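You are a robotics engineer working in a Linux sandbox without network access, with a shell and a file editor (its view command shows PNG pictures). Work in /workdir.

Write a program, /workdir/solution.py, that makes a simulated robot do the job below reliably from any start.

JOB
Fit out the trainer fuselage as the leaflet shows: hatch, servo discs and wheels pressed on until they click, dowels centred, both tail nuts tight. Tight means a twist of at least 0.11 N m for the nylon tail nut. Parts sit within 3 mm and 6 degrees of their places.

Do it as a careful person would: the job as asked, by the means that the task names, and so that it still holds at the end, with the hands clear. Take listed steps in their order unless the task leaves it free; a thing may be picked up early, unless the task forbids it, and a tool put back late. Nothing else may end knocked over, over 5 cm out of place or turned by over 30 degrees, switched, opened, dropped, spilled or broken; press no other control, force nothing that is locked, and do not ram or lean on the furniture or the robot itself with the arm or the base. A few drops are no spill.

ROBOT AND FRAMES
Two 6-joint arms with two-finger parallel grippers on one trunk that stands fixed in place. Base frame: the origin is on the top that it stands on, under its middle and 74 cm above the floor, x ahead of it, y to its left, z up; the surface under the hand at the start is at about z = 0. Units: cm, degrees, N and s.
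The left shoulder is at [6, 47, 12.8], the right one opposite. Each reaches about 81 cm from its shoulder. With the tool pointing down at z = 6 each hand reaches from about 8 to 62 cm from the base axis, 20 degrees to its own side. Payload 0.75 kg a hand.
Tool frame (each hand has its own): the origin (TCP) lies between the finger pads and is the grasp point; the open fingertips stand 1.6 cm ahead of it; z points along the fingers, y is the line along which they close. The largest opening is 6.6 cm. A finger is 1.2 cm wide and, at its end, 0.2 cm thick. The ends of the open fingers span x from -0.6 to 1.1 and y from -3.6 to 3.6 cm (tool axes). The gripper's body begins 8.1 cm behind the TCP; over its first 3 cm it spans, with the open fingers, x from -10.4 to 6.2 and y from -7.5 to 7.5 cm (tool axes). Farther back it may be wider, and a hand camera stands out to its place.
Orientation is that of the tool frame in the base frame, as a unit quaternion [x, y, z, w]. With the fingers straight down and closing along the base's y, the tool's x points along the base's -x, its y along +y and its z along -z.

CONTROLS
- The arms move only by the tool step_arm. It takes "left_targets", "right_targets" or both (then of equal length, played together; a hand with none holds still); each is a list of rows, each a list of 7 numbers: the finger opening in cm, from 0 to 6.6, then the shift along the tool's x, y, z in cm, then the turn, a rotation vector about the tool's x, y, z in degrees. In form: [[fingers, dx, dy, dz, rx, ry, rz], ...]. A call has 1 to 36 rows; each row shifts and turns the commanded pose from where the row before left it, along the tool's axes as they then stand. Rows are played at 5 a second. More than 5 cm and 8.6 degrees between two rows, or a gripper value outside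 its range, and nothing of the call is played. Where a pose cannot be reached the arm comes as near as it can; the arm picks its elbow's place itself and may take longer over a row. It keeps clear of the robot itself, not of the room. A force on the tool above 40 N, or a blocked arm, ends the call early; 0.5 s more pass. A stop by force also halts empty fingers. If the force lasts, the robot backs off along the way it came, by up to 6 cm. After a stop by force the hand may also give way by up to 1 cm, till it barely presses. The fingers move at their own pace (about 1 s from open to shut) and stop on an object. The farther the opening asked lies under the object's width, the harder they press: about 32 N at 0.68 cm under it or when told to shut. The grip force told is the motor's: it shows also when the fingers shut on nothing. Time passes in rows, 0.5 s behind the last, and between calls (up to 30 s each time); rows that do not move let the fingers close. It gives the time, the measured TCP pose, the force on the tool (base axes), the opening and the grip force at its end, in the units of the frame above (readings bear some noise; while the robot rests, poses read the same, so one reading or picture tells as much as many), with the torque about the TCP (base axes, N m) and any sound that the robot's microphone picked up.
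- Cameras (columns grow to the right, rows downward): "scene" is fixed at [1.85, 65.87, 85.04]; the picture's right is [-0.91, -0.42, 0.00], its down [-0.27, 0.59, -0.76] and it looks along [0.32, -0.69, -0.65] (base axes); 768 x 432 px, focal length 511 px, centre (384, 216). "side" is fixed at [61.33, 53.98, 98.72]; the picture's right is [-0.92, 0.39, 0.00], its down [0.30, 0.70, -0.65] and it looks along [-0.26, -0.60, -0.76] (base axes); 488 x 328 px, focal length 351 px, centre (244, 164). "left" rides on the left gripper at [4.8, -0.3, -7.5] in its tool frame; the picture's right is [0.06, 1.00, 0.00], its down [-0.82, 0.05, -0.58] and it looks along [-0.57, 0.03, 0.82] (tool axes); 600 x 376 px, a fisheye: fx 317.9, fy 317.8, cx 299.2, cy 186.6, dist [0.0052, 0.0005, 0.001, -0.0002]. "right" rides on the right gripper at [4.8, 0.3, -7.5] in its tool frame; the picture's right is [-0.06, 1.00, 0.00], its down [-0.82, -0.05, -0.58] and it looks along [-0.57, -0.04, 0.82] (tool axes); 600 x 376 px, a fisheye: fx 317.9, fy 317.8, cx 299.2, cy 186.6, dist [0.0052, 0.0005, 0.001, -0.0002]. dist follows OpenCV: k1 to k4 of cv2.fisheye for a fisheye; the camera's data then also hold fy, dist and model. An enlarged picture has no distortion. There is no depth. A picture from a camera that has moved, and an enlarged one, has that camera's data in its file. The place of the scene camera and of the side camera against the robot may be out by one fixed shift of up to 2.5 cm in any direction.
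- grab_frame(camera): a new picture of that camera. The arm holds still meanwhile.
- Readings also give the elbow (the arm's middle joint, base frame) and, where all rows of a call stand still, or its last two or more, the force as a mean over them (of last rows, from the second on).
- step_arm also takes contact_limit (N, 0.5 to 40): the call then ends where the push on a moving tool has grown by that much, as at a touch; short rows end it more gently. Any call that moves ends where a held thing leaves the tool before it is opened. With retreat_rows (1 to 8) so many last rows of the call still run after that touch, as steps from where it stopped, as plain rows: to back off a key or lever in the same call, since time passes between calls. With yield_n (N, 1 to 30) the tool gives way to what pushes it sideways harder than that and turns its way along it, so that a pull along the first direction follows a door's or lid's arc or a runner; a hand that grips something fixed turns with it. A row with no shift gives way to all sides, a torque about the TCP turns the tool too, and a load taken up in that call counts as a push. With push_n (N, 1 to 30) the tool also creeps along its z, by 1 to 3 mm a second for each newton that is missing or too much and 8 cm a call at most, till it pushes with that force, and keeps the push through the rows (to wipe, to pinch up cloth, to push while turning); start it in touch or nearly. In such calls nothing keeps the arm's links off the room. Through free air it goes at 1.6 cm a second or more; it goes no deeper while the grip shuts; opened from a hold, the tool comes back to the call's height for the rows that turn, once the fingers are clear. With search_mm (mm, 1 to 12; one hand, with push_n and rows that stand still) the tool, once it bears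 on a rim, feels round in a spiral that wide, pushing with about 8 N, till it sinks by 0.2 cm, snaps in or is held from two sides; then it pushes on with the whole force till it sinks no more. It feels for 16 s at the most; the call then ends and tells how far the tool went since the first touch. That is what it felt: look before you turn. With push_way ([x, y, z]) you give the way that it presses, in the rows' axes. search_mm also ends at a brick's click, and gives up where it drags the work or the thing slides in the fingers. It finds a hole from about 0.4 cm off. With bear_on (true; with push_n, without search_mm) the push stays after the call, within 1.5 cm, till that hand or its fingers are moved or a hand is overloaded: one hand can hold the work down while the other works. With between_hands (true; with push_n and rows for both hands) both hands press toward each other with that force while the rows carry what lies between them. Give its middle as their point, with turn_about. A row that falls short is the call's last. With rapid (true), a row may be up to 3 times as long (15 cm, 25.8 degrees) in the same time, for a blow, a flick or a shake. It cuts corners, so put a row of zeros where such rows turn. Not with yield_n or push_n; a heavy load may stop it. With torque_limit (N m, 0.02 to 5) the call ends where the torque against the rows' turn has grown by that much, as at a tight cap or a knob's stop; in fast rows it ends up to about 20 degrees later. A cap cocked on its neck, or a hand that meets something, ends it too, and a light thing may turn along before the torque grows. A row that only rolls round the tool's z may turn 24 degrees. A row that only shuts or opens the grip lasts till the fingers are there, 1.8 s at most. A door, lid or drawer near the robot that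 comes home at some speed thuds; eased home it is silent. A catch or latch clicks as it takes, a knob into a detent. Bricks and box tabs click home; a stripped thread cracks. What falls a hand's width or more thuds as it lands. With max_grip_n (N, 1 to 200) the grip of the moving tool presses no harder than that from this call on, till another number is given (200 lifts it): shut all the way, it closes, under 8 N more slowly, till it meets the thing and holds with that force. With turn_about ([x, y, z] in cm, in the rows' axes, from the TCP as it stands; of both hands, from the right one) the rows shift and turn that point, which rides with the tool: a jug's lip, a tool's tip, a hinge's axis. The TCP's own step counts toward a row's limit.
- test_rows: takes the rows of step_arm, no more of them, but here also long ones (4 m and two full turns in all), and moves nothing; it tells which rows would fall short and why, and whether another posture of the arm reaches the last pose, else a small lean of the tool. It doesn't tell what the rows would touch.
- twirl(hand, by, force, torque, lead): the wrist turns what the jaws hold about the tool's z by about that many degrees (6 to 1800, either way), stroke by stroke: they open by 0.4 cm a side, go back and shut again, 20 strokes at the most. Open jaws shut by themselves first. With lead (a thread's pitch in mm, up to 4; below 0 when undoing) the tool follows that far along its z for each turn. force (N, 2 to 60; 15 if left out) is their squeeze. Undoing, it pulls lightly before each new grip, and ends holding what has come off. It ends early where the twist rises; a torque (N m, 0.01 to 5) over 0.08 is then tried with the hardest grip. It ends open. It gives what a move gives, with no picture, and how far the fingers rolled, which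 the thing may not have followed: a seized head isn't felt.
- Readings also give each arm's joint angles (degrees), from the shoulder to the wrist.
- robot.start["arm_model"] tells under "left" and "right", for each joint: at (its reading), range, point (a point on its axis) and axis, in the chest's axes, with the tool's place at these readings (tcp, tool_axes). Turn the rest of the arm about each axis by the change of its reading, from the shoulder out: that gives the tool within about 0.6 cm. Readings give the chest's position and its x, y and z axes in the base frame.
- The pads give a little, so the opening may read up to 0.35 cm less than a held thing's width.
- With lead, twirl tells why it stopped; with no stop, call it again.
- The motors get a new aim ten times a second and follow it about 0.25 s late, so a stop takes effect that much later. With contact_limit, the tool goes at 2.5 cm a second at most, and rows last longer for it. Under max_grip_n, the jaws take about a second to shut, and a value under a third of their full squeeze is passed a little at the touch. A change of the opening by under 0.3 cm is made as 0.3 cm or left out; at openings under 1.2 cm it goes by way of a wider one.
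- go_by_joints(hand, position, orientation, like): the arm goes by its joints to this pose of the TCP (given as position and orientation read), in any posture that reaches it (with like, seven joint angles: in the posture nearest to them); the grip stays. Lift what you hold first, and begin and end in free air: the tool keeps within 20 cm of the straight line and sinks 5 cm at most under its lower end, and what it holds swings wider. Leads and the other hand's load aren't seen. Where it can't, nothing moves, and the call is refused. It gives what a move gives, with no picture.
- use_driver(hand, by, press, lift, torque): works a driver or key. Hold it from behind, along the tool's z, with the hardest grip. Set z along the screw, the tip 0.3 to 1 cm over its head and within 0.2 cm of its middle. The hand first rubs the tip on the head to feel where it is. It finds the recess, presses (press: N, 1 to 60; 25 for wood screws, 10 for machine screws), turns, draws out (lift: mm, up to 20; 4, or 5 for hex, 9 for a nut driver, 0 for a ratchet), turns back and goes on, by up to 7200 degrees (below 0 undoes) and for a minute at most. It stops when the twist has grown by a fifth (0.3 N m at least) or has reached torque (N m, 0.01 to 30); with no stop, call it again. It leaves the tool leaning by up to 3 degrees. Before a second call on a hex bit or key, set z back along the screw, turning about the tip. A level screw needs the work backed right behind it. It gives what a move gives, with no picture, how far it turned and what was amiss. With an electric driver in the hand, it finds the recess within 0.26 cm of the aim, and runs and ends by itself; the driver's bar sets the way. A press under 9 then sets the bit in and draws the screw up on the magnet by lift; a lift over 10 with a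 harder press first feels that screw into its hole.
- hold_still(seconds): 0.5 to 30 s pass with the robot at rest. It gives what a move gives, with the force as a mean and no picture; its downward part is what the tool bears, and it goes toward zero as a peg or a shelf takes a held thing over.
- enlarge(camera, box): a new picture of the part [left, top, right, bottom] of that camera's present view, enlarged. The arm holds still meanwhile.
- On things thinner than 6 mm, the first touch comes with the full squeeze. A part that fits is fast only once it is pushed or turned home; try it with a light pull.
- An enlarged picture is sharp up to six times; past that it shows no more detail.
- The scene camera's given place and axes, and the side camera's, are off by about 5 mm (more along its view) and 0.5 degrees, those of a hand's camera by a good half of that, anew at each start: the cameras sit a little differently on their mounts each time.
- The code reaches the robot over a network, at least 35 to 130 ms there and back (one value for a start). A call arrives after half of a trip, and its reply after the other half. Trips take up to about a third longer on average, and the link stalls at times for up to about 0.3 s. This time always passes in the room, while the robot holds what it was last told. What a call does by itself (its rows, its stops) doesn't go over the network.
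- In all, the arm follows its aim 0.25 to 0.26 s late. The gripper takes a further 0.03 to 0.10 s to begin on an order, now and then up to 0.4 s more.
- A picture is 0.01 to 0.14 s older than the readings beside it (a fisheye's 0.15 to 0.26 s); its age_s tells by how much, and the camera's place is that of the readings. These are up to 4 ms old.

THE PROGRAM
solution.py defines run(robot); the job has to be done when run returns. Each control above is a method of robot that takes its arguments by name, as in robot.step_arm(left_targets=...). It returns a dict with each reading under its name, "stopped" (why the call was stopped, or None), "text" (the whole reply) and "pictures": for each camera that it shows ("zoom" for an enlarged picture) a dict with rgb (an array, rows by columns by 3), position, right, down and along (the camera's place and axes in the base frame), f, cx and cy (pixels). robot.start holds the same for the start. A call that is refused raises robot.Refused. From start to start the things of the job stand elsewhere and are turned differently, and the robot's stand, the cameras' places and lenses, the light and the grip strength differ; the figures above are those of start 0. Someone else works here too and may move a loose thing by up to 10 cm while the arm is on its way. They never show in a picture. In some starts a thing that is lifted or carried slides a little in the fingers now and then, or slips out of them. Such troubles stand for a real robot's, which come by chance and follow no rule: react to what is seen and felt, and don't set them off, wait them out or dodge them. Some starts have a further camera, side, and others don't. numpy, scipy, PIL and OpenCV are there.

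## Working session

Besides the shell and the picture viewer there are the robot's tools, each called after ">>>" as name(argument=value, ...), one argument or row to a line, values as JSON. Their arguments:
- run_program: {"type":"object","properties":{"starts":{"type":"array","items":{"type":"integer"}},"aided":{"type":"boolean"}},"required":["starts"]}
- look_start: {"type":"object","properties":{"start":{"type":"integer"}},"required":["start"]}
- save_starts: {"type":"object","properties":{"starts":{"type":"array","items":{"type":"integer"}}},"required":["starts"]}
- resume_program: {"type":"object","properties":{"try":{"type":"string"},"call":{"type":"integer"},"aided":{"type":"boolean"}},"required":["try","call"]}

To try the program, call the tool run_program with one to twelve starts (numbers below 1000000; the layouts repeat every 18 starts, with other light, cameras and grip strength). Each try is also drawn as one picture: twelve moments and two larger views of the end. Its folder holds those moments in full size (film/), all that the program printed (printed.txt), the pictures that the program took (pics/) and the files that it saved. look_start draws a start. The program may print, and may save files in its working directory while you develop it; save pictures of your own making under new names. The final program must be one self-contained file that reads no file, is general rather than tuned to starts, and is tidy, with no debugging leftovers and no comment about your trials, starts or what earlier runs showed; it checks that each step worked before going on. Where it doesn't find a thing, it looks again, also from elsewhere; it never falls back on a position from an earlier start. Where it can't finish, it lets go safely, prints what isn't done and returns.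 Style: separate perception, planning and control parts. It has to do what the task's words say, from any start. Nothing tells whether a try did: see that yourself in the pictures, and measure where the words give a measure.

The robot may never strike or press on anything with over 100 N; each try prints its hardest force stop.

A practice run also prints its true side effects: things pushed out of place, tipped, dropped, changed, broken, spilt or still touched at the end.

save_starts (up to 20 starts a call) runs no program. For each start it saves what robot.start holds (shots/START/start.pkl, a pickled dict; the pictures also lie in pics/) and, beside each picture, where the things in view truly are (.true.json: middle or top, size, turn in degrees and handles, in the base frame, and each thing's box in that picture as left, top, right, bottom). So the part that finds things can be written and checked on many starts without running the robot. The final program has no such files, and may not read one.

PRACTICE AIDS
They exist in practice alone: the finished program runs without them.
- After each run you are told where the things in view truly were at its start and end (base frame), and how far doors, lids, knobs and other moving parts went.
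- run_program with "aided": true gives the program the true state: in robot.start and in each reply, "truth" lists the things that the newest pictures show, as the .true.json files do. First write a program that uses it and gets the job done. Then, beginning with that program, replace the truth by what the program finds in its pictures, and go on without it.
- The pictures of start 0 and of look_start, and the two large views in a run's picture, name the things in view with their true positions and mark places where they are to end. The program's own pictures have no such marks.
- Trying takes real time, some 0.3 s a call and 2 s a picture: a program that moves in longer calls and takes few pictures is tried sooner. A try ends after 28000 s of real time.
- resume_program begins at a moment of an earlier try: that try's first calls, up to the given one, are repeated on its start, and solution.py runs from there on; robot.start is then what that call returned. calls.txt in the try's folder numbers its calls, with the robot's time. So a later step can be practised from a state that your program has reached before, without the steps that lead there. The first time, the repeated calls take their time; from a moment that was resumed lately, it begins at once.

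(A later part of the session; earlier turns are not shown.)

```bash
cd /workdir && cat src/54_plan.py && cat src/42_detect.py
```

```text
# ======================================================================================================
# PLANNING: grasps, views and routes
# ======================================================================================================
PARKED = {"left": np.array([0, -28, 104, 0, 100, 0.0]), "right": np.array([15, -28, 104, 0, 100, 0.0])}
SKINS = {kind: skin(kind.solids, 0.4 + kind.radius / 15) for kind in KIT}


class Trouble(Exception):
    """Something did not go as planned."""


class Stopped(Trouble):
    """The robot ended a move early."""


class OutOfReach(Trouble):
    def __init__(self):
        super().__init__("out of reach")


class Plan:
    """A hand and a grip, with the poses that the part is deemed to have where it lies and where it goes."""

    def __init__(self, cost, side, grip, thing, lying, seat, seated):
        self.cost, self.side, self.grip = cost, side, grip
        self.thing, self.lying, self.seat, self.seated = thing, lying, seat, seated

    def pick(self, back=0.0):
        return self.lying @ self.grip.onset @ shift(z=-back)

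    def put(self):
        return self.seated @ self.grip.tool


def approach_distance(kind, grip):
    """How far the tool has to draw back for its fingertips to be well clear of the part."""
    points = apply(inverse(grip.onset), SKINS[kind][:, :3])
    return 1.6 - points[np.abs(points[:, 0]) < 2, 2].min() + grip.headroom


def touching_distance(room, tool, balls, way):
    """How far back along a way a tool has to be for it only just to touch something."""
    back = 4.0
    for step in 2 * 0.5 ** np.arange(8):
        back += step if room.gap(moved_balls(pose(-back * way) @ tool, balls), 0.1) <= 0 else -step
    return back


class Planner:
    def __init__(self, calibration, scene):
        self.calibration, self.scene, self.setbacks = calibration, scene, []

    def trunk(self, margin=0.0):
        """The robot's mast and the feet of its arms."""
        rods = [((0, 0), 5.8, 9), ((0, 0), 2.6, 110)]
        rods += [(arm.shoulder[:2], *size) for arm in self.calibration.arms.values() for size in ((11.3, 7.5), (8.5, 15))]
        return placed([rod(radius + margin, "z", centre, (0, top + margin), "black", sides=16) for centre, radius, top in rods],
                      inverse(self.calibration.fuselage))

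    def room(self, without=None, table=0.0, stands=True):
        """Everything in the way; the table may be deemed lower."""
        return Room(placed(BENCH[:1], shift(z=table)) + BENCH[1:] + FUSELAGE.solids + self.scene.solids(without, stands) + self.trunk())

    def slack(self, side, tools):
        """Degrees left to the joints' limits; the elbow's nearness to the end wall counts as such a limit."""
        arm, joints = self.calibration.arms[side], self.calibration.joints(side, tools)
        way, raised = np.radians(joints[..., 0] - heading(self.calibration.fuselage)), np.radians(joints[..., 1])
        reach = np.minimum(*[(30 * np.sin(raised) + ahead * np.cos(raised)) * np.cos(way) for ahead in (0, 6)])
        room = apply(inverse(self.calibration.fuselage), arm.shoulder)[0] + reach - 2 * np.abs(np.sin(way)) - 4.2 - END_WALL
        return np.fmin(arm.slack(joints), 3 + 8 * (room - 0.3))

    def costs(self, room, stations, openings, least):
        """For each hand the cost of each row of tool poses, by their nearness to joint limits, things and setbacks."""
        slack = {side: self.slack(side, stations).min(-1) for side in SIDES}
        tightness, trunk = np.full(len(stations), np.inf), Room(self.trunk(1.5))
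        for index in np.nonzero(np.maximum(*slack.values()) > 3)[0]:
            gap = 1.0
            for tool in stations[index]:
                gap = room.hand_gap(tool, openings[index], gap) if gap > least else gap
            if gap > least:
                tightness[index] = 3 * (1 - gap) ** 3 + 6 * trunk.hand_gap(stations[index, 0], openings[index], 0) ** 2
        costs = {side: tightness + np.where(s > 3, (np.maximum(28 - s, 0) / 11) ** 2, np.inf) for side, s in slack.items()}
        for side, tool in self.setbacks:
            costs[side] += 3 * np.exp(-np.sum(((stations[:, 0] - tool) * [2, 2, 2, 0.25]) ** 2, axis=(1, 2)))
        return costs

    def grip_costs(self, kind, where, room, stations, opening, least):
        """For each hand and grip, the cost and the best of the poses that the part may be deemed to have."""
        poses, grips = where @ likenesses(kind), GRIPS[kind]
        tools = np.array([stations(like, grip) for grip in grips for like in poses])
        costs = self.costs(room, tools, np.repeat([opening(grip) for grip in grips], len(poses)), least)
        steep = np.degrees(np.arccos(np.clip(-tools[:, 0, 2, 2], -1, 1))) / 90
        costs = {side: (cost + steep ** 2).reshape(len(grips), -1) for side, cost in costs.items()}
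        return {side: (cost.min(1), poses[cost.argmin(1)]) for side, cost in costs.items()}

    def pick_costs(self, thing, where):
        backs = {grip: approach_distance(thing.kind, grip) for grip in GRIPS[thing.kind]}
        stations = lambda like, grip: [*(like @ grip.onset @ shift(z=-back) for back in (0, 1.5, backs[grip])),
                                       shift(z=1.6 * grip.headroom - 1) @ like @ grip.onset]
        return self.grip_costs(thing.kind, where, self.room(thing, table=-0.8), stations, lambda grip: grip.open, 0.1)

    def seat_costs(self, seat):
        if seat in AXLES:
            entry = lambda like, grip: [seat.before(seat.depth) @ like @ grip.tool]
            costs = self.grip_costs(WHEEL, seat.pose, self.room(), entry, lambda grip: grip.width, -0.6)
            hub_free = [grip.width > WHEEL_RADIUS for grip in GRIPS[WHEEL]]
            return {side: (np.where(hub_free, cost, np.inf), poses) for side, (cost, poses) in costs.items()}
        stations = lambda like, grip: [*(seat.before(before) @ like @ grip.tool for before in (seat.short, seat.depth, seat.clear)),
                                       seat.before(seat.short) @ like @ grip.tool @ shift(z=-2.5)]
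        return self.grip_costs(seat.kind, seat.pose, self.room(table=-0.8), stations, lambda grip: grip.loose, -0.12)

    @staticmethod
    def join(thing, picks, seat, seats):
        """The best way to take a thing to a seat with one grip."""
        plans = [Plan(picks[side][0][n] + seats[side][0][n] + grip.cost, side, grip, thing, picks[side][1][n], seat, seats[side][1][n])
                 for side in SIDES for n, grip in enumerate(GRIPS[thing.kind])]
        return min(plans, key=lambda plan: plan.cost)

    def choose(self, things, seat):
        """The best plan for one of these things; it may take the thing to another spot for a new grip first."""
        seats, picks = self.seat_costs(seat), {thing: self.pick_costs(thing, thing.pose) for thing in things}
        best = min((self.join(thing, picks[thing], seat, seats) for thing in things), key=lambda plan: plan.cost)
        if best.cost > 9:
            thing = min(things, key=lambda t: min(cost.min() for cost, _ in picks[t].values()))
            best = self.relay(thing, seat, best.cost - 3) or best
        return best if np.isfinite(best.cost) else None

    def relay(self, thing, seat, least=np.inf):
        """A plan to move a thing to a spot from which it is easily taken to its seat."""
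        picks, seats, best = self.pick_costs(thing, thing.pose), self.seat_costs(seat), None
        enough = 2.5 + sum(min(cost.min() for cost, _ in costs.values()) for costs in (picks, seats))
        for spot in self.free_spots(thing, 30):
            first = self.join(thing, picks, spot, self.seat_costs(spot))
            if first.cost < least:
                total = first.cost + self.join(thing, self.pick_costs(thing, spot.pose), seat, seats).cost
                if total < least:
                    best, least = first, total
            if least < enough:
                break
        return best

    def covered(self, seat):
        """The loose things that will be hard to get at once a seat above them is filled."""
        roof = Room(placed(seat.kind.solids, shift(z=-seat.pose[2, 3]) @ seat.pose))
        return [thing for thing in self.scene.loose
                if thing.kind is not seat.kind and roof.gap(moved_balls(thing.pose, SKINS[thing.kind]), 6) < 6]

    def free_spots(self, thing, count):
        """Places on the table or, for a thing that comes on a stand, those that others like it have left."""
        if thing.kind.stand:
            return [Seat.spot(thing.kind, trace.pose) for trace in self.scene.traces
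                    if trace.kind is thing.kind and not any(trace.overlaps(other) for other in self.scene.loose)]
        room, spots = self.room(thing, table=-9), []
        for number, (x, y, turn) in enumerate(RANDOM.uniform((-35, 11, -70), (10, 32, 70), (20 * count, 3))):
            spot, gap = Seat.spot(thing.kind, shift(x, y) @ spin("z", turn)), 3 if number < 10 * count else 1.5
            if len(spots) < count and room.gap(moved_balls(spot.pose, SKINS[thing.kind]), gap) >= gap:
                spots.append(spot)
        return spots

    def nudge(self, thing, seat):
        """How the right hand's shut fingertips can swing one end of the tailplane a step round on its stand, to where there
        is room to grip it: their first and last poses, and the pose that the tailplane is then due to have."""
        seats, room, plate, stands = self.seat_costs(seat), self.room(thing), Room(thing.solids()), Room(self.scene.stands)
        swung = lambda end, distance: (thing.pose @ shift(y=-end * RIB_Y) @ spin("z", -end * np.degrees(distance / (RIB_Y + 10)))
                                       @ shift(y=end * RIB_Y))
        steady = lambda where: all(stands.gap(moved_balls(where, np.array([[x, 0, -1.65, 0]])), 1) < 0 for x in (-1.5, 0.8))
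        options = [(self.join(thing, self.pick_costs(thing, swung(end, distance)), seat, seats).cost + 0.5 * abs(distance), end, distance)
                   for end in (1, -1) for distance in (-3.6, -2.6, -1.6, 1.6, 2.6, 3.6, 4.6) if steady(swung(end, distance))]
        for cost, end, distance in sorted(options):
            way, step, stations = np.sign(distance) * thing.pose[:3, 0], min(abs(distance), 2.2), []
            for poke in POKES:
                tool = thing.pose @ shift(y=10 * end) @ poke.tool
                touch = pose(-touching_distance(plate, tool, hand_balls(0), way) * way) @ tool
                stations.append([pose(move) @ touch for move in (-0.35 * way, step * way + 0.15 * UP, 3 * UP - 0.35 * way)])
            costs = self.costs(room, np.array(stations), np.zeros(len(POKES)), 0.2)["right"] + [poke.cost for poke in POKES]
            if np.isfinite(cost + costs.min()):
                return *stations[costs.argmin()][:2], swung(end, np.sign(distance) * step)
        raise Trouble("it lies where no hand can get at it")

    def swings(self, nut, seat):
        """Clockwise strokes that there is room for round a nut, the best first: the hand, its tool poses, and which of
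        these is best to come in by."""
        room, found = self.room(nut), []
        for side, grip in itertools.product(SIDES, map(nut_grip, range(-60, 61, 5))):
            tools = np.array([shift(z=0.1) @ seat.pose @ spin("z", -yaw) @ grip.tool for yaw in range(0, 360, 5)])
            joints = self.calibration.joints(side, tools)
            smooth = np.abs(joints - np.roll(joints, 1, 0)).max(1) < 14
            free = [fine and room.hand_gap(tool, NUT_OPENING, 0.3) > 0.2 for tool, fine in zip(tools, smooth & (self.slack(side, tools) > 4))]
            counts = [min(np.argmin(np.roll(free, -first)), 25) for first in range(len(tools))]
            if max(counts) > 4:
                found.append((max(counts) - 3 * grip.cost, side, np.roll(tools, -np.argmax(counts), 0)[:max(counts)]))
        for _, side, tools in sorted(found, key=lambda option: -option[0]):
            slacks = self.slack(side, tools @ shift(z=-2.5))
            yield side, tools, np.argmax([min(slack / 20, room.hand_gap(tool, NUT_OPENING, 1)) for tool, slack in zip(tools, slacks)])

    def margin(self, room, side, tool, opening):
        """How far the hand is from things or, by a like measure, from the arm's limits."""
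        reach = min(0.55, (self.slack(side, tool) + 8) / 45)
        return room.gap(moved_balls(tool, FINE_BODY_BALLS), room.gap(moved_balls(tool, hand_balls(opening, FINE_FINGER_BALLS)), reach))

    def poise(self, room, side, tool, point, opening, like, spread):
        """Turns a tool about one of its points, no more than is needed to give it room. The search begins with turns
        of about `spread` degrees from the pose `like`."""
        leaning = lambda turn: tool @ pose(point) @ pose(turn=turn_matrix(np.radians(turn))) @ pose(-point)
        cost = lambda turn: np.sum((turn / (60, 50, 40)) ** 2) - self.margin(room, side, leaning(turn), opening)
        turns = np.degrees(turn_vector(inverse(tool) @ like)) + spread * RANDOM.normal(size=(8 * spread ** 2, 3))
        turn = min(turns, key=cost)
        for size in (2, -1):
            simplex = turn + size * np.vstack([np.zeros(3), turn_matrix(RANDOM.normal(size=3))])
            turn = minimize(cost, turn, method="Nelder-Mead", options=dict(initial_simplex=simplex, xatol=0.15, fatol=0.01)).x
        return leaning(turn)

    def view(self, point, distance, sides=SIDES):
        """A hand and a tool pose whose camera looks down on a point."""
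        room, options = self.room(), []
        for side in sides:
            outward = point - apply(inverse(self.calibration.fuselage), self.calibration.arms[side].shoulder)
            for yaw, tilt, share in itertools.product((0, -45, 45, -90, 90), range(-10, 51, 10), (1, 0.8)):
                turn = spin("z", np.degrees(np.arctan2(outward[1], outward[0])) + yaw) @ spin("y", 180 - tilt)
                tool = pose(point) @ turn @ shift(-4.8, 0, 7.5 - share * distance)
                slack = self.slack(side, tool)
                if slack > 5:
                    options.append(((tilt / 30) ** 2 + abs(yaw) / 90 + 4 * (1 - share) + 5 / slack, side, tool))
        for _, side, tool in sorted(options, key=lambda option: option[0]):
            if self.gap(room, side, self.calibration.joints(side, tool), hand_balls(MAX_OPENING), 2.5) >= 2.5:
                return side, tool
        raise Trouble("no view of that place")

    def gap(self, room, side, joints, balls, most):
        links = self.calibration.links(side, joints)
        most = room.gap(moved_balls(links[-1], balls), most)
        return room.gap(arm_balls(links), room.gap(moved_balls(links[-1], BODY_BALLS), most))

    def freest(self, room, side, start, ways, balls):
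        """The first of these ways from pose to pose that takes the hand no nearer to things, or else the best of them."""
        now, ranks = min(self.gap(room, side, self.calibration.joints(side, start), balls, 1) - 0.1, 0.6), []
        for way in ways:
            poses = [blend(first, last, share) for first, last in zip([start, *way], way) for share in (0.25, 0.5, 0.75, 1)]
            path = self.calibration.joints(side, np.array(poses))
            if self.calibration.arms[side].slack(path).min() > -4:
                ranks.append((min(self.gap(room, side, joints, balls, now) for joints in path), way))
                if ranks[-1][0] >= now:
                    return way
        return max(ranks, key=lambda rank: rank[0], default=(0, [start]))[1]

    def lift(self, side, tool, balls, thing):
        """Straight up or, from under something, a little way up and then out to a side."""
        ways = [[(0, 0, 3.5)], [(0, 0, 2.5)], [(0, 0, 1.5)]]
        ways[2:2] = [[(0, 0, 0.7), (x, y, 0.8), (x, y, 3)] for x, y, _ in circling(UP, np.repeat([1.5, 3], 8), 45)]
        return self.freest(self.room(thing, -9, False), side, tool, [[pose(move) @ tool for move in way] for way in ways], balls)

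    def withdrawal(self, side, tool, balls, distance):
        ways = [[goal] for share in (1, 0.6, 0.3) for goal in (tool @ shift(z=-share * distance), shift(z=share * distance) @ tool)]
        return self.freest(self.room(), side, tool, ways, balls)

    def route(self, side, start, goal, balls, without=None):
        """Joint readings from start to goal by a few corners; the margin to things grows from both ends."""
        room, arm = self.room(without), self.calibration.arms[side]
        ends = [(joints, self.gap(room, side, joints, balls, 3)) for joints in (start, goal)]

        def free(first, last, margin):
            count = int(arm.sweep(first, last) / 1.2) + 2
            for joints in np.linspace(first, last, count)[np.argsort(np.arange(count) * 0.618 % 1)]:
                wanted = min(margin, *(gap - 0.15 + 0.08 * margin * arm.sweep(joints, end) for end, gap in ends))
                if self.gap(room, side, joints, balls, wanted) < wanted - 1e-6:
                    return False
            return True

        def branches(path, margin):
            end = path[-1]
            moves = [np.array([0, -lift, fold * lift, 0, (1 - fold) * lift * level, 0])
                     for lift in (5, 10, 17, 25, 35) for fold, level in ((0, 0), (0.5, 0), (0, 1))]
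            moves += list(RANDOM.normal((0, -12, 0, 0, 0, 0), (9, 8, 12, 8, 12, 12), (70, 6)) * np.linspace(1, 0.2, 70)[:, None])
            found = (path + [end + move] for move in moves
                     if arm.slack(end + move) > min(3, arm.slack(end)) and free(end, end + move, margin))
            return list(itertools.islice(found, 12))

        trees = [[start]], [[goal]]
        for margin, afresh in ((2.5, True), (1.5, True), (0.8, True), (0.3, True), (0.3, False), (0.3, False)):
            if afresh and free(start, goal, margin):
                return [start, goal]
            trees = [tree[:1] + [longer for path in (tree[:1] if afresh else tree[-3:]) for longer in branches(path, margin)]
                     for tree in trees]
            pairs = sorted(itertools.product(*trees), key=lambda p: sum(map(arm.sweep, p[0] + p[1][::-1], p[0][1:] + p[1][::-1])))
            for first, last in pairs[::1 + len(pairs) // 300]:
                if free(first[-1], last[-1], margin):
                    return first + last[::-1]
        raise Trouble("no free route")


# ======================================================================================================
# PERCEPTION: noticing things by their colours
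# ======================================================================================================
WORK_AREA = np.array([[END_WALL, BACK_WALL], [TAPE_LINE + 2, 46]])


def within(points, area):
    return np.all((points[..., :2] > area[0]) & (points[..., :2] < area[1]), axis=-1)


class Colouring:
    """How much each pixel looks like each colour of the kit, once the light is judged from the mat."""

    def __init__(self, picture, camera, hiding=()):
        """`camera` is the camera's pose over the table; what the solids `hiding` (in its frame) cover is left out."""
        self.picture, self.camera, self.palette, self.maps = picture, camera, tone(LOG_COLOURS), {}
        self.clear = np.ones(picture.rgb.shape[:2], np.uint8)
        for solid in hiding:
            if solid.points[:, 2].max() > 1:
                corners = picture.project(np.maximum(solid.points, [-np.inf, -np.inf, 1]))
                cv2.fillConvexPoly(self.clear, cv2.convexHull(corners.astype(np.int32)), 0)
        tones = tone(np.log(cv2.GaussianBlur(picture.rgb.astype(np.float32), (0, 0), 1.0) + 20))
        coarse = tones[::6, ::6]
        spots = self.spot(np.stack(np.meshgrid(*[np.arange(0, n, 6) for n in picture.size]), axis=-1), 0)
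        table = within(spots, WORK_AREA) & (self.clear[::6, ::6] > 0)
        mat = self.commonest(coarse[table] if table.sum() > 200 else coarse.reshape(-1, 3), self.palette[0])
        bare = np.exp(-0.5 * np.sum(((coarse - mat) / [0.3, 0.03, 0.04]) ** 2, axis=2))
        light = cv2.GaussianBlur(bare[..., None] * (coarse - mat), (0, 0), 9) / (cv2.GaussianBlur(bare, (0, 0), 9)[..., None] + 0.02)
        change = tones - cv2.resize((mat + light).astype(np.float32), tuple(picture.size))
        self.tones = change + self.palette[0].astype(np.float32)
        bright, green, blue = np.moveaxis(cv2.GaussianBlur(change, (0, 0), 1.0), -1, 0)
        misfit = (bright / np.where(bright > 0, 0.3, 0.9)) ** 2 + (green / 0.05) ** 2 + (blue / np.where(blue > 0, 0.08, 0.25)) ** 2
        self.ground = 1 / (1 + misfit ** 3)

    def spot(self, pixels, height):
        """Where the rays through these pixels come down to that height."""
        rays = self.picture.rays(pixels) @ self.camera[:3, :3].T
        return self.camera[:3, 3] + rays * (height - self.camera[2, 3]) / np.minimum(rays[..., 2:], -1e-3)

    @staticmethod
    def commonest(tones, usual):
        trials, voters = tones[::1 + len(tones) // 200], tones[::1 + len(tones) // 1500]
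        votes = np.exp(-0.5 * np.sum(((trials[:, None] - voters) / [0.15, 0.025, 0.03]) ** 2, axis=2)).sum(1)
        best = trials[np.argmax(votes * np.exp(-0.5 * np.sum(((trials - usual) / [0.6, 0.1, 0.25]) ** 2, axis=1)))]
        weights = np.exp(-0.5 * np.sum(((tones - best) / [0.2, 0.03, 0.04]) ** 2, axis=1))
        return weights @ tones / weights.sum()

    def likeness(self, colour):
        """From 0 to 1 for each pixel; the more a colour stands out from the mat, the more it may vary."""
        if colour not in self.maps:
            contrast = np.abs(self.palette[colour] - self.palette[0])
            spread = np.array([0.2, 0.05, 0.06]) + [0.25, 0.22, 0.22] * np.r_[contrast[0], [np.hypot(*contrast[1:])] * 2]
            misfit = ((self.tones - self.palette[colour]) / (spread * (2.2 if CHANGEABLE[colour] else 1))).astype(np.float32)
            self.maps[colour] = (1 - self.ground) / (1 + (np.einsum("ijk,ijk->ij", misfit, misfit) / 5) ** 3)
        return self.maps[colour]


class Template:
    """The colours due at points of a thing, as seen from a place, and the points round it that lie off it."""

    def __init__(self, kind, eye, count=200):
        view = pose(eye, Rotation.align_vectors([kind.centre - eye], [UP])[0].as_matrix())
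        corners = apply(inverse(view), kind.points)
        flat, distance = corners[:, :2] / corners[:, 2:], np.linalg.norm(kind.centre - eye)
        rim = 0.6 / distance
        low, high = flat.min(0) - 1.2 * rim, flat.max(0) + 1.2 * rim
        step = min(np.sqrt(np.prod(high - low)) / 24, 0.5 / distance)
        grid = np.stack(np.meshgrid(np.arange(low[0], high[0], step), np.arange(low[1], high[1], step)), axis=-1)
        rays = np.c_[grid.reshape(-1, 2), np.ones(grid[..., 0].size)]
        depth, paint, _ = cast(placed(kind.solids, inverse(view)), rays)
        hit = np.isfinite(depth)
        gap, nearest = ndimage.distance_transform_edt(~hit.reshape(grid.shape[:2]), return_indices=True)
        nearest = np.ravel_multi_index(nearest, gap.shape).ravel()
        groups = np.where(hit, paint + 1, 0)
        keep = np.nonzero((gap.ravel() * step <= rim * 1.01) & ~(hit & DULL[paint]))[0]
        chance = np.bincount(groups[keep])[groups[keep]] ** -0.5
        keep = RANDOM.choice(keep, count, p=chance / chance.sum())
        self.points = apply(view, rays[keep] * depth[nearest[keep], None])
        self.colours, self.inside = paint[nearest[keep]], hit[keep]

    def scores(self, colouring, poses, least_seen=0.85):
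        """From 0 to 1, for the thing at each of these poses over the table."""
        picture, views = colouring.picture, inverse(colouring.camera) @ poses
        pixels = picture.project(self.points @ views[:, :3, :3].transpose(0, 2, 1) + views[:, None, :3, 3])
        columns, rows = np.moveaxis(np.rint(pixels).clip(0, picture.size - 1).astype(int), -1, 0)
        seen = picture.contains(pixels) & (colouring.clear[rows, columns] > 0)
        likeness = np.empty(seen.shape)
        for colour in np.unique(self.colours):
            some = self.colours == colour
            likeness[:, some] = colouring.likeness(colour)[rows[:, some], columns[:, some]]
        inside, outside = seen & self.inside, seen & ~self.inside
        filled = np.sum(likeness * inside, axis=1) / (inside.sum(1) + 1)
        spilt = np.sum((0.6 * likeness + 0.4 - 0.4 * colouring.ground[rows, columns]) * outside, axis=1) / (outside.sum(1) + 1)
        return filled * (1 - spilt) * np.minimum(1, seen.mean(1) / least_seen)


def on_table(places):
    """Poses from rows of x, y and heading."""
    poses = np.tile(np.eye(4), (len(places), 1, 1))
    poses[:, :3, :3] = Rotation.from_rotvec(np.radians(places[:, 2:]) * UP).as_matrix()
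    poses[:, :2, 3] = places[:, :2]
    return poses


def climb(score, place, spread):
    """A random search for the best x, y and heading near a place, in steps along the thing's own axes."""
    for shrink in (1, 1, 0.7, 0.5, 0.35, 0.2):
        steps = RANDOM.normal(size=(50, 3)) * (RANDOM.random((50, 3)) < 0.6) * spread * shrink
        places = np.vstack([place, place + apply(spin("z", place[2]), steps)])
        values = score(places)
        place = places[values.argmax()]
    return values.max(), place


def blobs(colouring, colour, area):
    """Pixels where about that many square pixels of a colour lie together."""
    likeness = colouring.likeness(colour) * colouring.clear
    _, _, stats, centres = cv2.connectedComponentsWithStats((likeness > 0.5).astype(np.uint8))
    misfit = np.abs(np.log(stats[1:, cv2.CC_STAT_AREA] / area))
    found = [centres[1 + i] for i in np.argsort(misfit)[:10] if misfit[i] < 1.5]
    small, width = cv2.resize(likeness, None, fx=0.25, fy=0.25, interpolation=cv2.INTER_AREA), np.sqrt(area) / 12
    peaks = cv2.GaussianBlur(small, (0, 0), width) - cv2.GaussianBlur(small, (0, 0), 2.5 * width)
    rows, columns = np.nonzero((peaks == ndimage.maximum_filter(peaks, 2 * int(2 * width) + 1)) & (peaks > 0.15))
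    for index in np.argsort(-peaks[rows, columns])[:5]:
        pixel = np.array([columns[index], rows[index]]) * 4 + 1.5
        if all(np.linalg.norm(pixel - other) > 0.5 * np.sqrt(area) for other in found):
            found.append(pixel)
    return found


def notice(kind, rest, colouring):
    """Scores and poses of what looks like this kind, lying on the table in that way."""
    camera, eye, found = colouring.camera, colouring.camera[:3, 3], []
    height = apply(rest, kind.centre)[2]
    area = kind.marked_area * (colouring.picture.f * camera[2, 2] / (eye[2] - height)) ** 2
    for pixel in blobs(colouring, kind.mark, area):
        spot = colouring.spot(pixel, height)
        if not within(spot, WORK_AREA):
            continue
        trials = []
        for turn in np.arange(0, kind.period or 1, 20 if kind.radius < 5 else 12) - kind.period / 2:
            start = shift(*spot[:2]) @ spin("z", turn) @ rest
            template = Template(kind, apply(inverse(start), eye))
            score = lambda places, template=template: template.scores(colouring, on_table(places) @ rest)
            marks = apply(start, template.points[template.inside & (template.colours == kind.mark)])
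            if len(marks):
                marks = np.vstack([marks.mean(0), marks[:24]])
                moves = colouring.spot(pixel, marks[:, 2:]) - marks
                places = np.c_[spot[:2] + moves[:, :2], np.full(len(marks), turn)]
                values = score(places)
                trials.append((values.max(), score, places[values.argmax()]))
        spread = np.r_[0.2 + 0.07 * np.ptp(apply(rest, kind.points), axis=0)[:2], 6]
        best = [climb(score, place, spread) for value, score, place in sorted(trials, key=lambda t: -t[0])[:4] if value > 0.15]
        found += [(value, shift(x, y) @ spin("z", wrap(turn, kind.period or 1)) @ rest) for value, (x, y, turn) in best if value > 0.35]
    return sorted(found, key=lambda f: -f[0])


def notice_fuselage(colouring, reach, hiding=()):
    """A fit to what looks most like the fuselage, or like a good part of it, within an x, y and heading."""
    ticks = [np.arange(-size, size + 0.1, step) for size, step in zip(reach, (1.5, 1.5, 4))]
    places, view = np.array(list(itertools.product(*ticks))), inverse(colouring.camera)
    template = Template(FUSELAGE, FUSELAGE.centre + 100 * unit(colouring.camera[:3, 3] - FUSELAGE.centre), 600)
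    score = lambda some: template.scores(colouring, on_table(some), 0.25)
    values = np.concatenate([score(some) for some in np.array_split(places, 1 + len(places) // 300)])
    found = []
    for _ in range(5):
        start = places[values.argmax()]
        values[np.linalg.norm(places[:, :2] - start[:2], axis=1) < 3.1] = 0
        value, place = climb(score, start, np.array([0.8, 0.8, 1.5]))
        guess = view @ on_table(place[None])[0]
        leeway = doubt(0.4, 2) + doubt([1, 1, 0.5], [0, 0, 2], guess @ pose(FUSELAGE.centre))
        seen = fit([colouring.picture], FUSELAGE.solids, guess, leeway, hiding)
        found.append((value * seen.quality, seen))
    return max(found, key=lambda f: f[0])[1]
```

```bash
cd /workdir && cat src/46_scene.py && cat src/70_job.py
```

```text
# ======================================================================================================
# PERCEPTION: the things on the bench, and what one picture tells about them
# ======================================================================================================
KIT = {TANK: 1, HATCH: 1, PACK: 1, RECEIVER: 1, SERVO: 3, DISC: 3, DOWEL: 2, TAILPLANE: 1, FIN: 1, NUT: 2, WHEEL: 2}
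BENCH = [solid.prepare() for solid in bench_shape()]
OVERHEAD = [solid for solid in FUSELAGE.solids if solid.points[:, 2].min() > 2.5]


class Thing:
    def __init__(self, kind, where, merit=1.0):
        self.kind, self.pose, self.merit = kind, where, merit

    @property
    def centre(self):
        return apply(self.pose, self.kind.centre)

    @property
    def raised(self):
        return apply(self.pose, self.kind.points)[:, 2].min() > 0.2

    def solids(self):
        return placed(self.kind.solids, self.pose)

    def leeway(self, centimetres, degrees):
        """The covariance of its pose if it may have shifted and turned that much on the table."""
        return doubt([centimetres, centimetres, 0.03], [0.3, 0.3, degrees if self.kind.period else 0.1], pose(self.centre))

    def footprint(self):
        return cv2.convexHull(apply(self.pose, self.kind.points)[:, :2].astype(np.float32))

    def overlaps(self, other):
        if np.linalg.norm(self.centre - other.centre) > self.kind.radius + other.kind.radius:
            return False
        first, second = self.footprint(), other.footprint()
        return cv2.intersectConvexConvex(first, second)[0] > 0.15 * min(cv2.contourArea(first), cv2.contourArea(second))


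class Scene:
    def __init__(self):
        self.loose, self.fitted, self.stands, self.traces = [], [], [], []

    def solids(self, without=None, stands=True):
        things = [thing for thing in self.loose + self.fitted if thing is not without]
        return self.stands * stands + [solid for thing in things for solid in thing.solids()]

    def missing(self, kind):
        return KIT[kind] - sum(thing.kind is kind for thing in self.loose + self.fitted)

    def on_stand(self, thing):
        return any((solid.planes @ [*thing.centre[:2], 0.15, 1]).max() < 0.2 for solid in self.stands)

    def merit(self, thing):
        """Bigger things go first; those that come on stands are likelier to lie raised where there is one."""
        odd = thing.kind.stand and self.stands and self.on_stand(thing) != thing.raised
        return thing.merit * thing.kind.radius ** 0.15 * (0.7 if odd else 1)

    def adopt(self, candidates):
        """Takes the likeliest of these for the things that are missing; each place is explained only once."""
        for thing in sorted(candidates, key=self.merit, reverse=True):
            if self.missing(thing.kind) and not any(thing.overlaps(other) for other in self.loose):
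                self.loose.append(thing)
                if thing.raised and not self.on_stand(thing):
                    self.stands += placed(thing.kind.stand, thing.pose)


class Sight:
    """A picture from a hand's camera."""

    def __init__(self, calibration, side, data, opening):
        self.calibration, self.side, self.picture, self.opening = calibration, side, Picture(data), opening
        self.joints = calibration.arms[side].solve(self.picture.camera @ inverse(calibration.drawn_mounts[side]))
        calibration.arrive(side, self.joints)
        self.carried = []

    @property
    def camera(self):
        return self.calibration.tool(self.side, self.joints) @ self.calibration.mount(self.side)

    def hand(self):
        """The fingers and their load, in the camera's frame."""
        return placed(finger_shape(self.opening) + self.carried, inverse(self.calibration.mount(self.side)))

    def colouring(self, hiding=()):
        return Colouring(self.picture, self.camera, self.hand() + placed(hiding, inverse(self.camera)))

    def shows(self, thing):
        """Whether a thing lies in the picture, hidden neither by the hand nor by the fuselage."""
        points = apply(inverse(self.camera) @ thing.pose, thing.kind.points[::1 + len(thing.kind.points) // 30])
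        depth = cast(self.hand() + placed(FUSELAGE.solids, inverse(self.camera)), points)[0]
        return np.mean(self.picture.contains(self.picture.project(points), 5) & (depth > 0.99)) > 0.9

    def teach(self, effect, solids, guess, noise, others, least):
        prior = self.calibration.spread(effect) + noise
        found = fit([self.picture], solids, guess, prior, others)
        good = found.quality > least and found.count > 60 and found.surprise < 6.5
        if good:
            self.calibration.learn(effect, guess, prior, found)
        return good

    def fix_on_fingers(self):
        guess = inverse(self.calibration.mount(self.side))
        return self.teach(self.calibration.finger_effect(self.side), finger_shape(self.opening), guess, doubt(0.03, 0.1), [], 0.5)

    def fix_on_fuselage(self, others=(), least=0.45):
        effect, guess = self.calibration.scene_effect(self.side, self.joints), inverse(self.camera)
        return self.teach(effect, FUSELAGE.solids, guess, doubt(0.02, 0.06), self.hand() + placed(others, guess), least)

    def seek_fuselage(self, reach):
        """Brings the calibration near to the truth when the fuselage may be far from where it is due."""
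        seen = notice_fuselage(self.colouring(), reach, self.hand())
        if seen.quality > 0.45:
            self.calibration.explain(self.side, self.joints, seen.pose)

    def measure(self, thing, covariance, others=()):
        """Fits a thing that is not held; `covariance` is that of its pose, in the fuselage's frame."""
        view = inverse(self.camera)
        prior = carried(covariance, view) + self.calibration.spread(self.calibration.scene_effect(self.side, self.joints))
        found = fit([self.picture], thing.kind.solids, view @ thing.pose, prior,
                    self.hand() + placed(FUSELAGE.solids + list(others), view), 300)
        found.pose, found.covariance = self.camera @ found.pose, carried(found.covariance, self.camera)
        return found

    def pin_down(self, thing, covariance, others):
        """Measures a thing closely. Little but its ends tells how far along a dowel lies, so other places are tried too."""
        measure = lambda where: self.measure(Thing(thing.kind, where), covariance, others)
        if thing.kind not in (DOWEL, DOWEL_ENDS):
            return measure(thing.pose)
        return measure(thing.pose).improved(measure, lambda now: [now @ shift(y=slide) for slide in (-1.5, -0.7, 0.7, 1.5)])

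    def measure_held(self, kind, hold, along, about, others):
        """Fits a held thing whose pose in the tool's frame may be off along the pads and about the line between them."""
        mount, covariance = self.calibration.mount(self.side), doubt([along, 0.1, along], [2, about, 2], PADS)
        found = fit([self.picture], kind.solids, inverse(mount) @ hold, carried(covariance, inverse(mount)),
                    self.hand() + placed(FUSELAGE.solids + list(others), inverse(self.camera)))
        found.pose = mount @ found.pose
        return found

    def find_held(self, kind, hold, others):
        """Fits a held thing, allowing for more of a slide and of a swivel the less well it fits. A dowel's distance
        hardly shows, so it takes more to believe that one has slid."""
        slide, gain = (0.02, 0.12) if kind is DOWEL else (0.15, 0.06)
        held = self.measure_held(kind, hold, slide, 2.5, others)
        for enough, along, about in ((0.85, 0.5, 8), (0.5, 1.0, 20)):
            if held.quality < enough:
                slid = self.measure_held(kind, hold, along, about, others)
                held = slid if slid.quality > max(held.quality + gain, 0.5) else held
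        if held.quality > 0.62:
            return held
        return held.improved(lambda guess: self.measure_held(kind, guess, min(slide, 0.1), 1, others),
                             lambda now: [PADS @ spin("y", pitch) @ inverse(PADS) @ now for pitch in (-8, -6, -4, -2, 2, 4, 6, 8)])

    def hues(self, points):
        """Redness and yellowness at points on a dowel that lies across the fuselage, and which of them show."""
        view, fingers = inverse(self.camera), placed(finger_shape(self.opening), inverse(self.calibration.mount(self.side)))
        pixels = self.picture.project(apply(view, points + np.array([[(x, 0, 0)] for x in (-0.07, 0, 0.07)])))
        shown = cast(fingers + placed(FUSELAGE.solids, view), apply(view, points))[0] > 0.985
        return -np.diff(np.log(self.picture.read(pixels, 0.8).mean(0) + 15)), shown & self.picture.contains(pixels[1], 1)

    def woodiness(self, where, points):
        """Above zero for those points that show the colour of a dowel with about this pose, below for those that show another."""
        hues, shown = self.hues(apply(where, np.outer(np.linspace(-5, 3, 60), (0, 1, 0))))
        wood = hues[shown & (np.abs(hues[:, 0] - 0.4) < 0.2)][:12]
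        if len(wood) < 4:
            return np.zeros(len(points))
        hues, shown = self.hues(points)
        return shown * np.clip(2.5 - np.linalg.norm((hues - np.median(wood, axis=0)) * [25, 15], axis=1), -1, 1)

    def dowel_tip(self, where):
        """Where the far end is of a dowel that is thought to have this pose. An outline is apt to take the hole behind
        the end for the end itself, so its height is found by following the wood's own colour up to where it stops."""
        tip, rises = apply(where, DOWEL_TIP), np.linspace(-2, 2, 161)
        likeness = np.cumsum(self.woodiness(where, tip + np.outer(rises + 0.21, UP)))
        return tip + rises[likeness.argmax()] * UP * (likeness.max() > 2.5)

    def lies_on_rim(self, where):
        """Whether a dowel that should have this pose passes over the far wall instead of through it."""
        return np.sum(self.woodiness(where, np.array([(where[0, 3] + x, -3.8, RIM) for x in np.linspace(-0.5, 0.5, 21)])) > 0) > 2

    def candidates(self, kinds, as_laid_out=False):
        """What may be things of these kinds on the table."""
        colouring, found = self.colouring(OVERHEAD), []
        for kind in kinds:
            for rest in kind.rests[:1] if as_laid_out else kind.rests:
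                tried = []
                for score, where in notice(kind, rest, colouring):
                    thing, turn = Thing(kind, where), heading(where @ inverse(rest))
                    if any(np.linalg.norm(thing.centre - at) < 0.8 and abs(wrap(turn - way, kind.period or 1)) < 30 for at, way in tried):
                        continue
                    tried.append((thing.centre, turn))
                    seen = self.measure(thing, thing.leeway(0.3, 6))
                    if seen.quality > 0.5 and score * seen.quality > 0.3:
                        found.append(Thing(kind, seen.pose, score * seen.quality))
        return found


# ======================================================================================================
# THE JOB
# ======================================================================================================
WIDE, CLOSE, AHEAD = [95, 0, 505, 10], [100, 0, 500, 200], [100, 90, 500, 290]
FUSELAGE_VIEWS = [("right", (-25, 2, 10)), ("right", (-50, 0, 10)), ("left", (-6, 2, 10))]
TABLE_VIEWS = [(14, -9), (15, 12), (14, 27), (-6, 22), (-26, 22), (-46, 21), (-65, 14), (-66, -2)]
APPROACH = ((1.5, 0), (0.8, 1), (0.2, 0.7))
NUT_TORQUE = 0.16


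class Job:
    def __init__(self, robot):
        self.robot, self.calibration, self.scene = robot, Calibration(robot.start), Scene()
        self.planner = Planner(self.calibration, self.scene)
        self.hands = {side: Hand(robot, self.calibration, side) for side in SIDES}

    # ---- moving and looking
    def go(self, hand, joints, opening=None):
        hand.fingers = hand.fingers if opening is None else opening
        balls = hand.balls() if opening is None else np.vstack([hand.balls(), hand.balls(opening)])
        hand.travel(self.planner.route(hand.side, hand.joints, joints, balls, hand.load))

    def park(self, hand):
        if np.abs(hand.joints - PARKED[hand.side]).max() > 5:
            self.go(hand, PARKED[hand.side])

    def move(self, hand, tool, opening=None):
        """Takes a tool to a pose, after sending the other arm home."""
        self.park(next(other for other in self.hands.values() if other is not hand))
        joints = self.calibration.joints(hand.side, tool)
        if np.isnan(joints).any():
            raise OutOfReach
        self.go(hand, joints, opening)

    def look(self, hand, box):
        return Sight(self.calibration, hand.side, hand.picture(box), hand.opening)

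    def close_up(self, hand, kind):
        """A picture of a part in or just before the fingers; a dowel reaches far ahead of them."""
        return self.look(hand, AHEAD if kind is DOWEL else CLOSE)

    def look_at(self, point, sides=SIDES, distance=38):
        side, tool = self.planner.view(np.array(point, float), distance, sides)
        self.move(self.hands[side], tool, MAX_OPENING)
        return self.look(self.hands[side], WIDE)

    # ---- finding things
    def find_fuselage(self):
        """Roughly from the fixed camera, then closely from each hand, which also shows where the hands truly are."""
        picture = Picture(self.robot.start["pictures"]["scene"])
        camera = inverse(self.calibration.fuselage) @ picture.camera
        self.calibration.move_fuselage(camera @ notice_fuselage(Colouring(picture, camera), (24, 15, 20)).pose)
        for number, (side, point) in enumerate(FUSELAGE_VIEWS):
            self.sight_fuselage(side, point, number > 0)

    def sight_fuselage(self, side, point, known):
        for ahead, distance in ((0, 34), (5, 40), (-5, 40), (10, 36), (0, 42)):
            with contextlib.suppress(Trouble):
                sight = self.look_at(np.add(point, (ahead, 0, 0)), [side], distance)
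                sight.fix_on_fingers()
                if not known:
                    sight.seek_fuselage((9 + 2 * abs(ahead), 6 + abs(ahead), 4))
                if sight.fix_on_fuselage():
                    return
                known = False
                self.calibration.loosen()
        raise Trouble("the fuselage was not found")

    def views(self, places, sides=lambda x: SIDES):
        """Pictures of those of these places on the table that a hand's camera can get over."""
        for x, y in places:
            with contextlib.suppress(Trouble):
                sight = self.look_at((x, y, 0), sides(x))
                sight.fix_on_fuselage(self.scene.solids())
                yield sight

    def survey(self):
        self.find_fuselage()
        sights = list(self.views(TABLE_VIEWS, lambda x: ["left" if x > -15 else "right"]))
        self.scene.adopt([thing for sight in sights for thing in sight.candidates(KIT, as_laid_out=True)])

    def update_from(self, sight):
        """Forgets the loose things that a picture should show and doesn't, and takes in the missing ones that it shows."""
        for thing in list(self.scene.loose):
            if sight.shows(thing) and sight.measure(thing, thing.leeway(0.2, 2), self.scene.solids(thing)).quality < 0.5:
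                self.scene.loose.remove(thing)
        self.scene.adopt(sight.candidates([kind for kind in KIT if self.scene.missing(kind)]))

    def search(self, kind, last):
        """Looks for a missing thing: first where it was last, then farther and farther from there."""
        for sight in self.views([last, *sorted(TABLE_VIEWS, key=lambda view: np.linalg.norm(view - last))]):
            self.update_from(sight)
            if not self.scene.missing(kind):
                return

    def locate(self, hand, thing, leeway=0.4):
        """Measures from close by where a thing lies."""
        seen = self.close_up(hand, thing.kind).pin_down(thing, thing.leeway(leeway, 4), self.scene.solids(thing))
        if seen.quality < 0.52:
            raise Trouble("it is not where it was")
        thing.pose = seen.pose

    def examine(self, sight, plan):
        """Measures how a part sits in its seat."""
        thing, seat = plan.thing, plan.seat
        shown, leeway = thing, doubt(0.2, 2.5, pose(thing.centre))
        if seat in HOLES:
            thing.pose = seat.before(seat.shortfall(thing.pose)[0]) @ plan.seated
            shown, leeway = Thing(DOWEL_ENDS, thing.pose), doubt(0.03 + 0.35 * np.abs(seat.way), 0.4, pose(thing.centre))
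        sight.fix_on_fuselage(self.scene.solids())
        seen = sight.pin_down(shown, leeway, self.scene.solids(thing))
        print(seat.name, "seen", seen.quality, "short, aside", *seat.shortfall(seen.pose), "angle", angle_between(seen.pose, plan.seated))  # DBG
        if seen.quality < 0.42:
            raise Trouble("it is not where it was put")
        thing.pose = seen.pose

    # ---- picking up
    def take(self, hand, plan):
        thing, grip = plan.thing, plan.grip
        back = approach_distance(thing.kind, grip)
        self.move(hand, plan.pick(back), grip.open)
        thing.pose = plan.lying
        if plan.seat.holds(plan.lying):
            self.examine(self.close_up(hand, thing.kind), plan)
        else:
            self.locate(hand, thing)
        plan.lying = thing.pose
        way = plan.pick()[:3, 2]
        for before, trust in APPROACH:
            hand.creep(plan.pick(max(back - 2.2, 0.7)), way, before, trust)
        if back > 4:
            hand.stroke(plan.pick(back - 2), plan.pick(1.2), 0.7)
        hand.creep(plan.pick(0.6), way, 0.05, 0.6)
        hand.creep(plan.pick(), way, 0)
        hand.grasp(thing, grip)
        print(thing.kind.name, "grip miss", hand.miss(plan.pick(), (0.3, 0, 1.6)), "width", hand.opening - grip.width, "tilt", 180 - lean(hand.tool), hand.side, hand.reply[hand.side + "_finger_force"])  # DBG

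    def check_hold(self, hand, measure=True):
        """Takes a picture and measures in it how the load sits in the fingers."""
        sight = self.close_up(hand, hand.load.kind)
        if measure:
            held = sight.find_held(hand.load.kind, hand.hold, self.scene.solids(hand.load))
            print("held", held.quality, np.r_[(d := pose_twist(inverse(PADS) @ held.pose @ inverse(hand.hold) @ PADS))[:3], np.degrees(d[3:])])  # DBG
            hand.hold = held.pose if held.quality > 0.45 else hand.hold
            hand.unseen = hand.unseen + 1 if held.quality < 0.33 else 0
        sight.carried = placed(hand.load.kind.solids, hand.hold)
        return sight

    def make_room(self, thing, seat):
        """Swings the tailplane a step round on its stand, towards where the hand has room to grip it."""
        hand = self.hands["right"]
        self.move(hand, shift(z=3) @ self.planner.nudge(thing, seat)[0], 3)
        self.locate(hand, thing)
        start, goal, due = self.planner.nudge(thing, seat)
        self.move(hand, shift(z=3) @ start, 0)
        for before, trust in (*APPROACH, (0, 0.5)):
            hand.creep(start, -UP, before, trust)
        print("nudging", thing.pose[:3, 3], heading(thing.pose), start[:3, 3], start[:3, 2], hand.miss(start, (0.3, 0, 1.6)))  # DBG
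        hand.stroke(start, goal, 0.3)
        hand.stroke(goal, blend(goal, start, 0.3))
        thing.pose = due
        hand.trace([shift(z=4) @ hand.tool], 1)
        hand.set_fingers(3)
        self.locate(hand, thing, 0.7)
        print("dragged to", thing.pose[:3, 3], heading(thing.pose), "due", due[:3, 3], heading(due))  # DBG

    # ---- putting in
    def insertion(self, hand, plan):
        return (Mounting if plan.seat in AXLES else Threading if plan.seat in HOLES else Insertion)(self, hand, plan)

    def back_off(self, hand, distance):
        hand.trace(self.planner.withdrawal(hand.side, hand.tool, hand.balls(), distance), 1)

    def let_go(self, hand):
        """Opens fingers that are shut or hold something, and draws them back."""
        if hand.load:
            hand.release()
        if hand.fingers == 0:
            with contextlib.suppress(Trouble):
                hand.set_fingers(hand.opening + 1.3)
                self.back_off(hand, 4)

    def inspect(self, hand, plan):
        """Whether the part that was just let go is seen to sit in its place, from where the hand is or else from above.
        A dowel is judged from above, where both its ends show."""
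        seat, verdicts = plan.seat, []
        for distance in (22, 30) if seat in HOLES else (0, 22, 30):
            with contextlib.suppress(Trouble):
                sight = self.look_at(plan.thing.centre, SIDES, distance) if distance else self.look(hand, CLOSE)
                self.examine(sight, plan)
                if seat in HOLES:
                    return seat.is_filled_by(plan.thing.pose) and not sight.lies_on_rim(plan.thing.pose)
                if seat.clicks and not hand.clicked():
                    return False
                verdicts.append(seat.is_filled_by(plan.thing.pose))
                if verdicts[-1]:
                    break
        if not verdicts:
            raise Trouble("it is not where it was put")
        return verdicts[-1]

    def put_back(self, hand, plan):
        """Draws the load out of its seat and lays it where it came from."""
        short, aside = plan.seat.shortfall(hand.tool @ hand.hold)
        if -1 < short < plan.seat.clear + 0.3 and aside < 1.5:
            with contextlib.suppress(Trouble):
                self.insertion(hand, plan).draw_out()
        spot = Seat.spot(plan.thing.kind, plan.lying)
        for _ in range(2):
            with contextlib.suppress(Trouble):
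                if hand.load:
                    Insertion(self, hand, Plan(0, plan.side, plan.grip, plan.thing, plan.lying, spot, spot.pose)).carry_out()

    # ---- tightening
    def wind(self, hand, tools, entry):
        """Turns a nut stroke by stroke through these tool poses; tells whether it stopped the hand three times running."""
        self.move(hand, tools[entry] @ shift(z=-2.5), NUT_OPENING)
        self.look(hand, CLOSE).fix_on_fuselage(self.scene.solids())
        for before, trust in (*APPROACH, (0, 0.5)):
            hand.creep(tools[entry], tools[entry][:3, 2], before, trust)
        marks, stops = np.linspace(0, len(tools) - 1, int(len(tools) / 1.5) + 2), 0
        path = np.array([np.interp(marks, np.arange(len(tools)), joint) for joint in self.calibration.joints(hand.side, tools).T]).T
        reached = lambda: np.linalg.norm(path - hand.joints, axis=1).argmin()
        print("swing", len(tools), entry, tools[0][:3, 2], tools[-1][:3, 2])  # DBG
        for stroke in range(800 // (len(tools) - 3)):
            hand.follow(path[max(reached(), 1)::-1], NUT_OPENING)
            if stroke and not stops:
                hand.bias = np.clip(hand.bias + 0.5 * (hand.joints - path[0]), -1.5, 1.5)
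            miss = hand.miss(tools[0], (0.3, 0, 1.2)) @ tools[0][:3, :3]  # DBG
            try:
                hand.follow(path, 0, torque_limit=NUT_TORQUE)
                stops = 0
            except Stopped:
                stops += 1
            print("stroke", stroke, miss, reached(), "of", len(path), hand.opening, -hand.reply[hand.side + "_moment"][2], (hand.reply["stopped"] or "")[:60], hand.sounds)  # DBG
            if hand.opening < 1:
                raise Trouble("the fingers missed it")
            if stops > 2:
                return True
        return False

    def is_down(self, hand, nut, seat):
        sight = self.look(hand, CLOSE)
        sight.fix_on_fuselage(self.scene.solids())
        seen = sight.measure(nut, doubt([0.02, 0.02, 0.3], 0.3, pose(nut.centre)), self.scene.solids(nut))
        print(seat.name, "strokes done, seen", seen.quality, seen.pose[:3, 3] - seat.pose[:3, 3])  # DBG
        return seen.quality > 0.4 and seat.shortfall(seen.pose)[0] < 0.4

    def tighten(self, nut, seat):
        """Winds a nut on till it is tight and seen to be down, with another stroke after each that fails."""
        for side, tools, entry in itertools.islice(self.planner.swings(nut, seat), 4):
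            hand = self.hands[side]
            try:
                tight = self.wind(hand, tools, entry)
                hand.set_fingers(NUT_OPENING)
                self.back_off(hand, 3)
                if tight and self.is_down(hand, nut, seat):
                    return
            except Trouble as trouble:
                print(seat.name, "TROUBLE", trouble)  # DBG
                self.let_go(hand)
        raise Trouble("it did not come tight")

    # ---- the steps
    def next_plan(self, seat):
        """The next move that brings a part nearer to this seat."""
        if self.scene.missing(seat.kind):
            self.search(seat.kind, seat.pose[:2, 3] + (0, 15))
        things = [thing for thing in self.scene.loose if thing.kind is seat.kind]
        if not things:
            raise Trouble("it was not found")
        covered = [thing for thing in self.planner.covered(seat) if thing.kind is NUT] if seat.kind is TAILPLANE else []
        plan = covered and self.planner.relay(covered[0], SEATS[15])
        return plan or self.planner.choose([thing for thing in things if seat.holds(thing.pose)] or things, seat)

    def carry_out(self, plan):
        hand = self.hands[plan.side]
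        hand.sounds = ""
        self.take(hand, plan)
        if not plan.seat.holds(plan.lying):
            self.scene.traces.append(Thing(plan.thing.kind, plan.lying))
            hand.trace(self.planner.lift(hand.side, hand.tool, hand.balls(), plan.thing), 0.9)
            self.check_hold(hand)
        self.insertion(hand, plan).carry_out()
        return self.inspect(hand, plan)

    def find_again(self, thing):
        if thing in self.scene.loose:
            self.scene.loose.remove(thing)
        self.search(thing.kind, thing.centre[:2])

    def recover(self, plan):
        """Frees the hand after a trouble, and finds the part again; tells whether it is in its place after all."""
        hand, thing = self.hands[plan.side], plan.thing
        self.planner.setbacks.append((plan.side, plan.put() if hand.load else plan.pick()))
        if hand.load and not plan.seat.holds(plan.lying) and not hand.clicked():
            self.put_back(hand, plan)
        self.let_go(hand)
        if plan.seat.holds(thing.pose):
            with contextlib.suppress(Trouble):
                return self.inspect(hand, plan)
        self.find_again(thing)
        return False

    def free_tailplane(self, seat):
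        thing = next(thing for thing in self.scene.loose if thing.kind is TAILPLANE)
        try:
            self.make_room(thing, seat)
        except Trouble as trouble:
            print(seat.name, "TROUBLE", trouble)  # DBG
            self.let_go(self.hands["right"])
            self.find_again(thing)

    def fit_part(self, seat):
        """Fits a part in its seat, in a limited number of moves."""
        for _ in range(12):
            plan = self.next_plan(seat)
            if plan is None and seat.kind is TAILPLANE:
                self.free_tailplane(seat)
                continue
            if plan is None:
                raise Trouble("no grip reaches both the part and its place")
            try:
                placed_well = self.carry_out(plan)
            except Trouble as trouble:
                print(seat.name, "TROUBLE", trouble, "at", plan.thing.centre, "from", apply(plan.lying, plan.thing.kind.centre))  # DBG
                placed_well = self.recover(plan)
            if placed_well and plan.seat is seat:
                plan.thing.pose = plan.seated
                self.scene.loose.remove(plan.thing)
                self.scene.fitted.append(plan.thing)
                return plan.thing
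            if plan.seat is seat:  # DBG
                print(seat.name, "NOT SEATED")  # DBG
        raise Trouble("it would not go into its place")

    def do_step(self, seat):
        thing = self.fit_part(seat)
        if seat.kind is NUT:
            self.tighten(thing, seat)

    def clear_hands(self):
        for hand in self.hands.values():
            self.let_go(hand)
            with contextlib.suppress(Trouble):
                self.park(hand)


def run(robot):
    job, left_to_do = Job(robot), list(SEATS)
    try:
        job.survey()
        for seat in SEATS:
            job.do_step(seat)
            left_to_do.remove(seat)
        print("Done: all parts are fitted and both tail nuts are tight.")
    except Exception as trouble:
        print(__import__("traceback").format_exc()[-700:])  # DBG
        print(f"Stopped at the {left_to_do[0].name}: {trouble}. Not done: {', '.join(seat.name for seat in left_to_do)}.")
    job.clear_hands()
```

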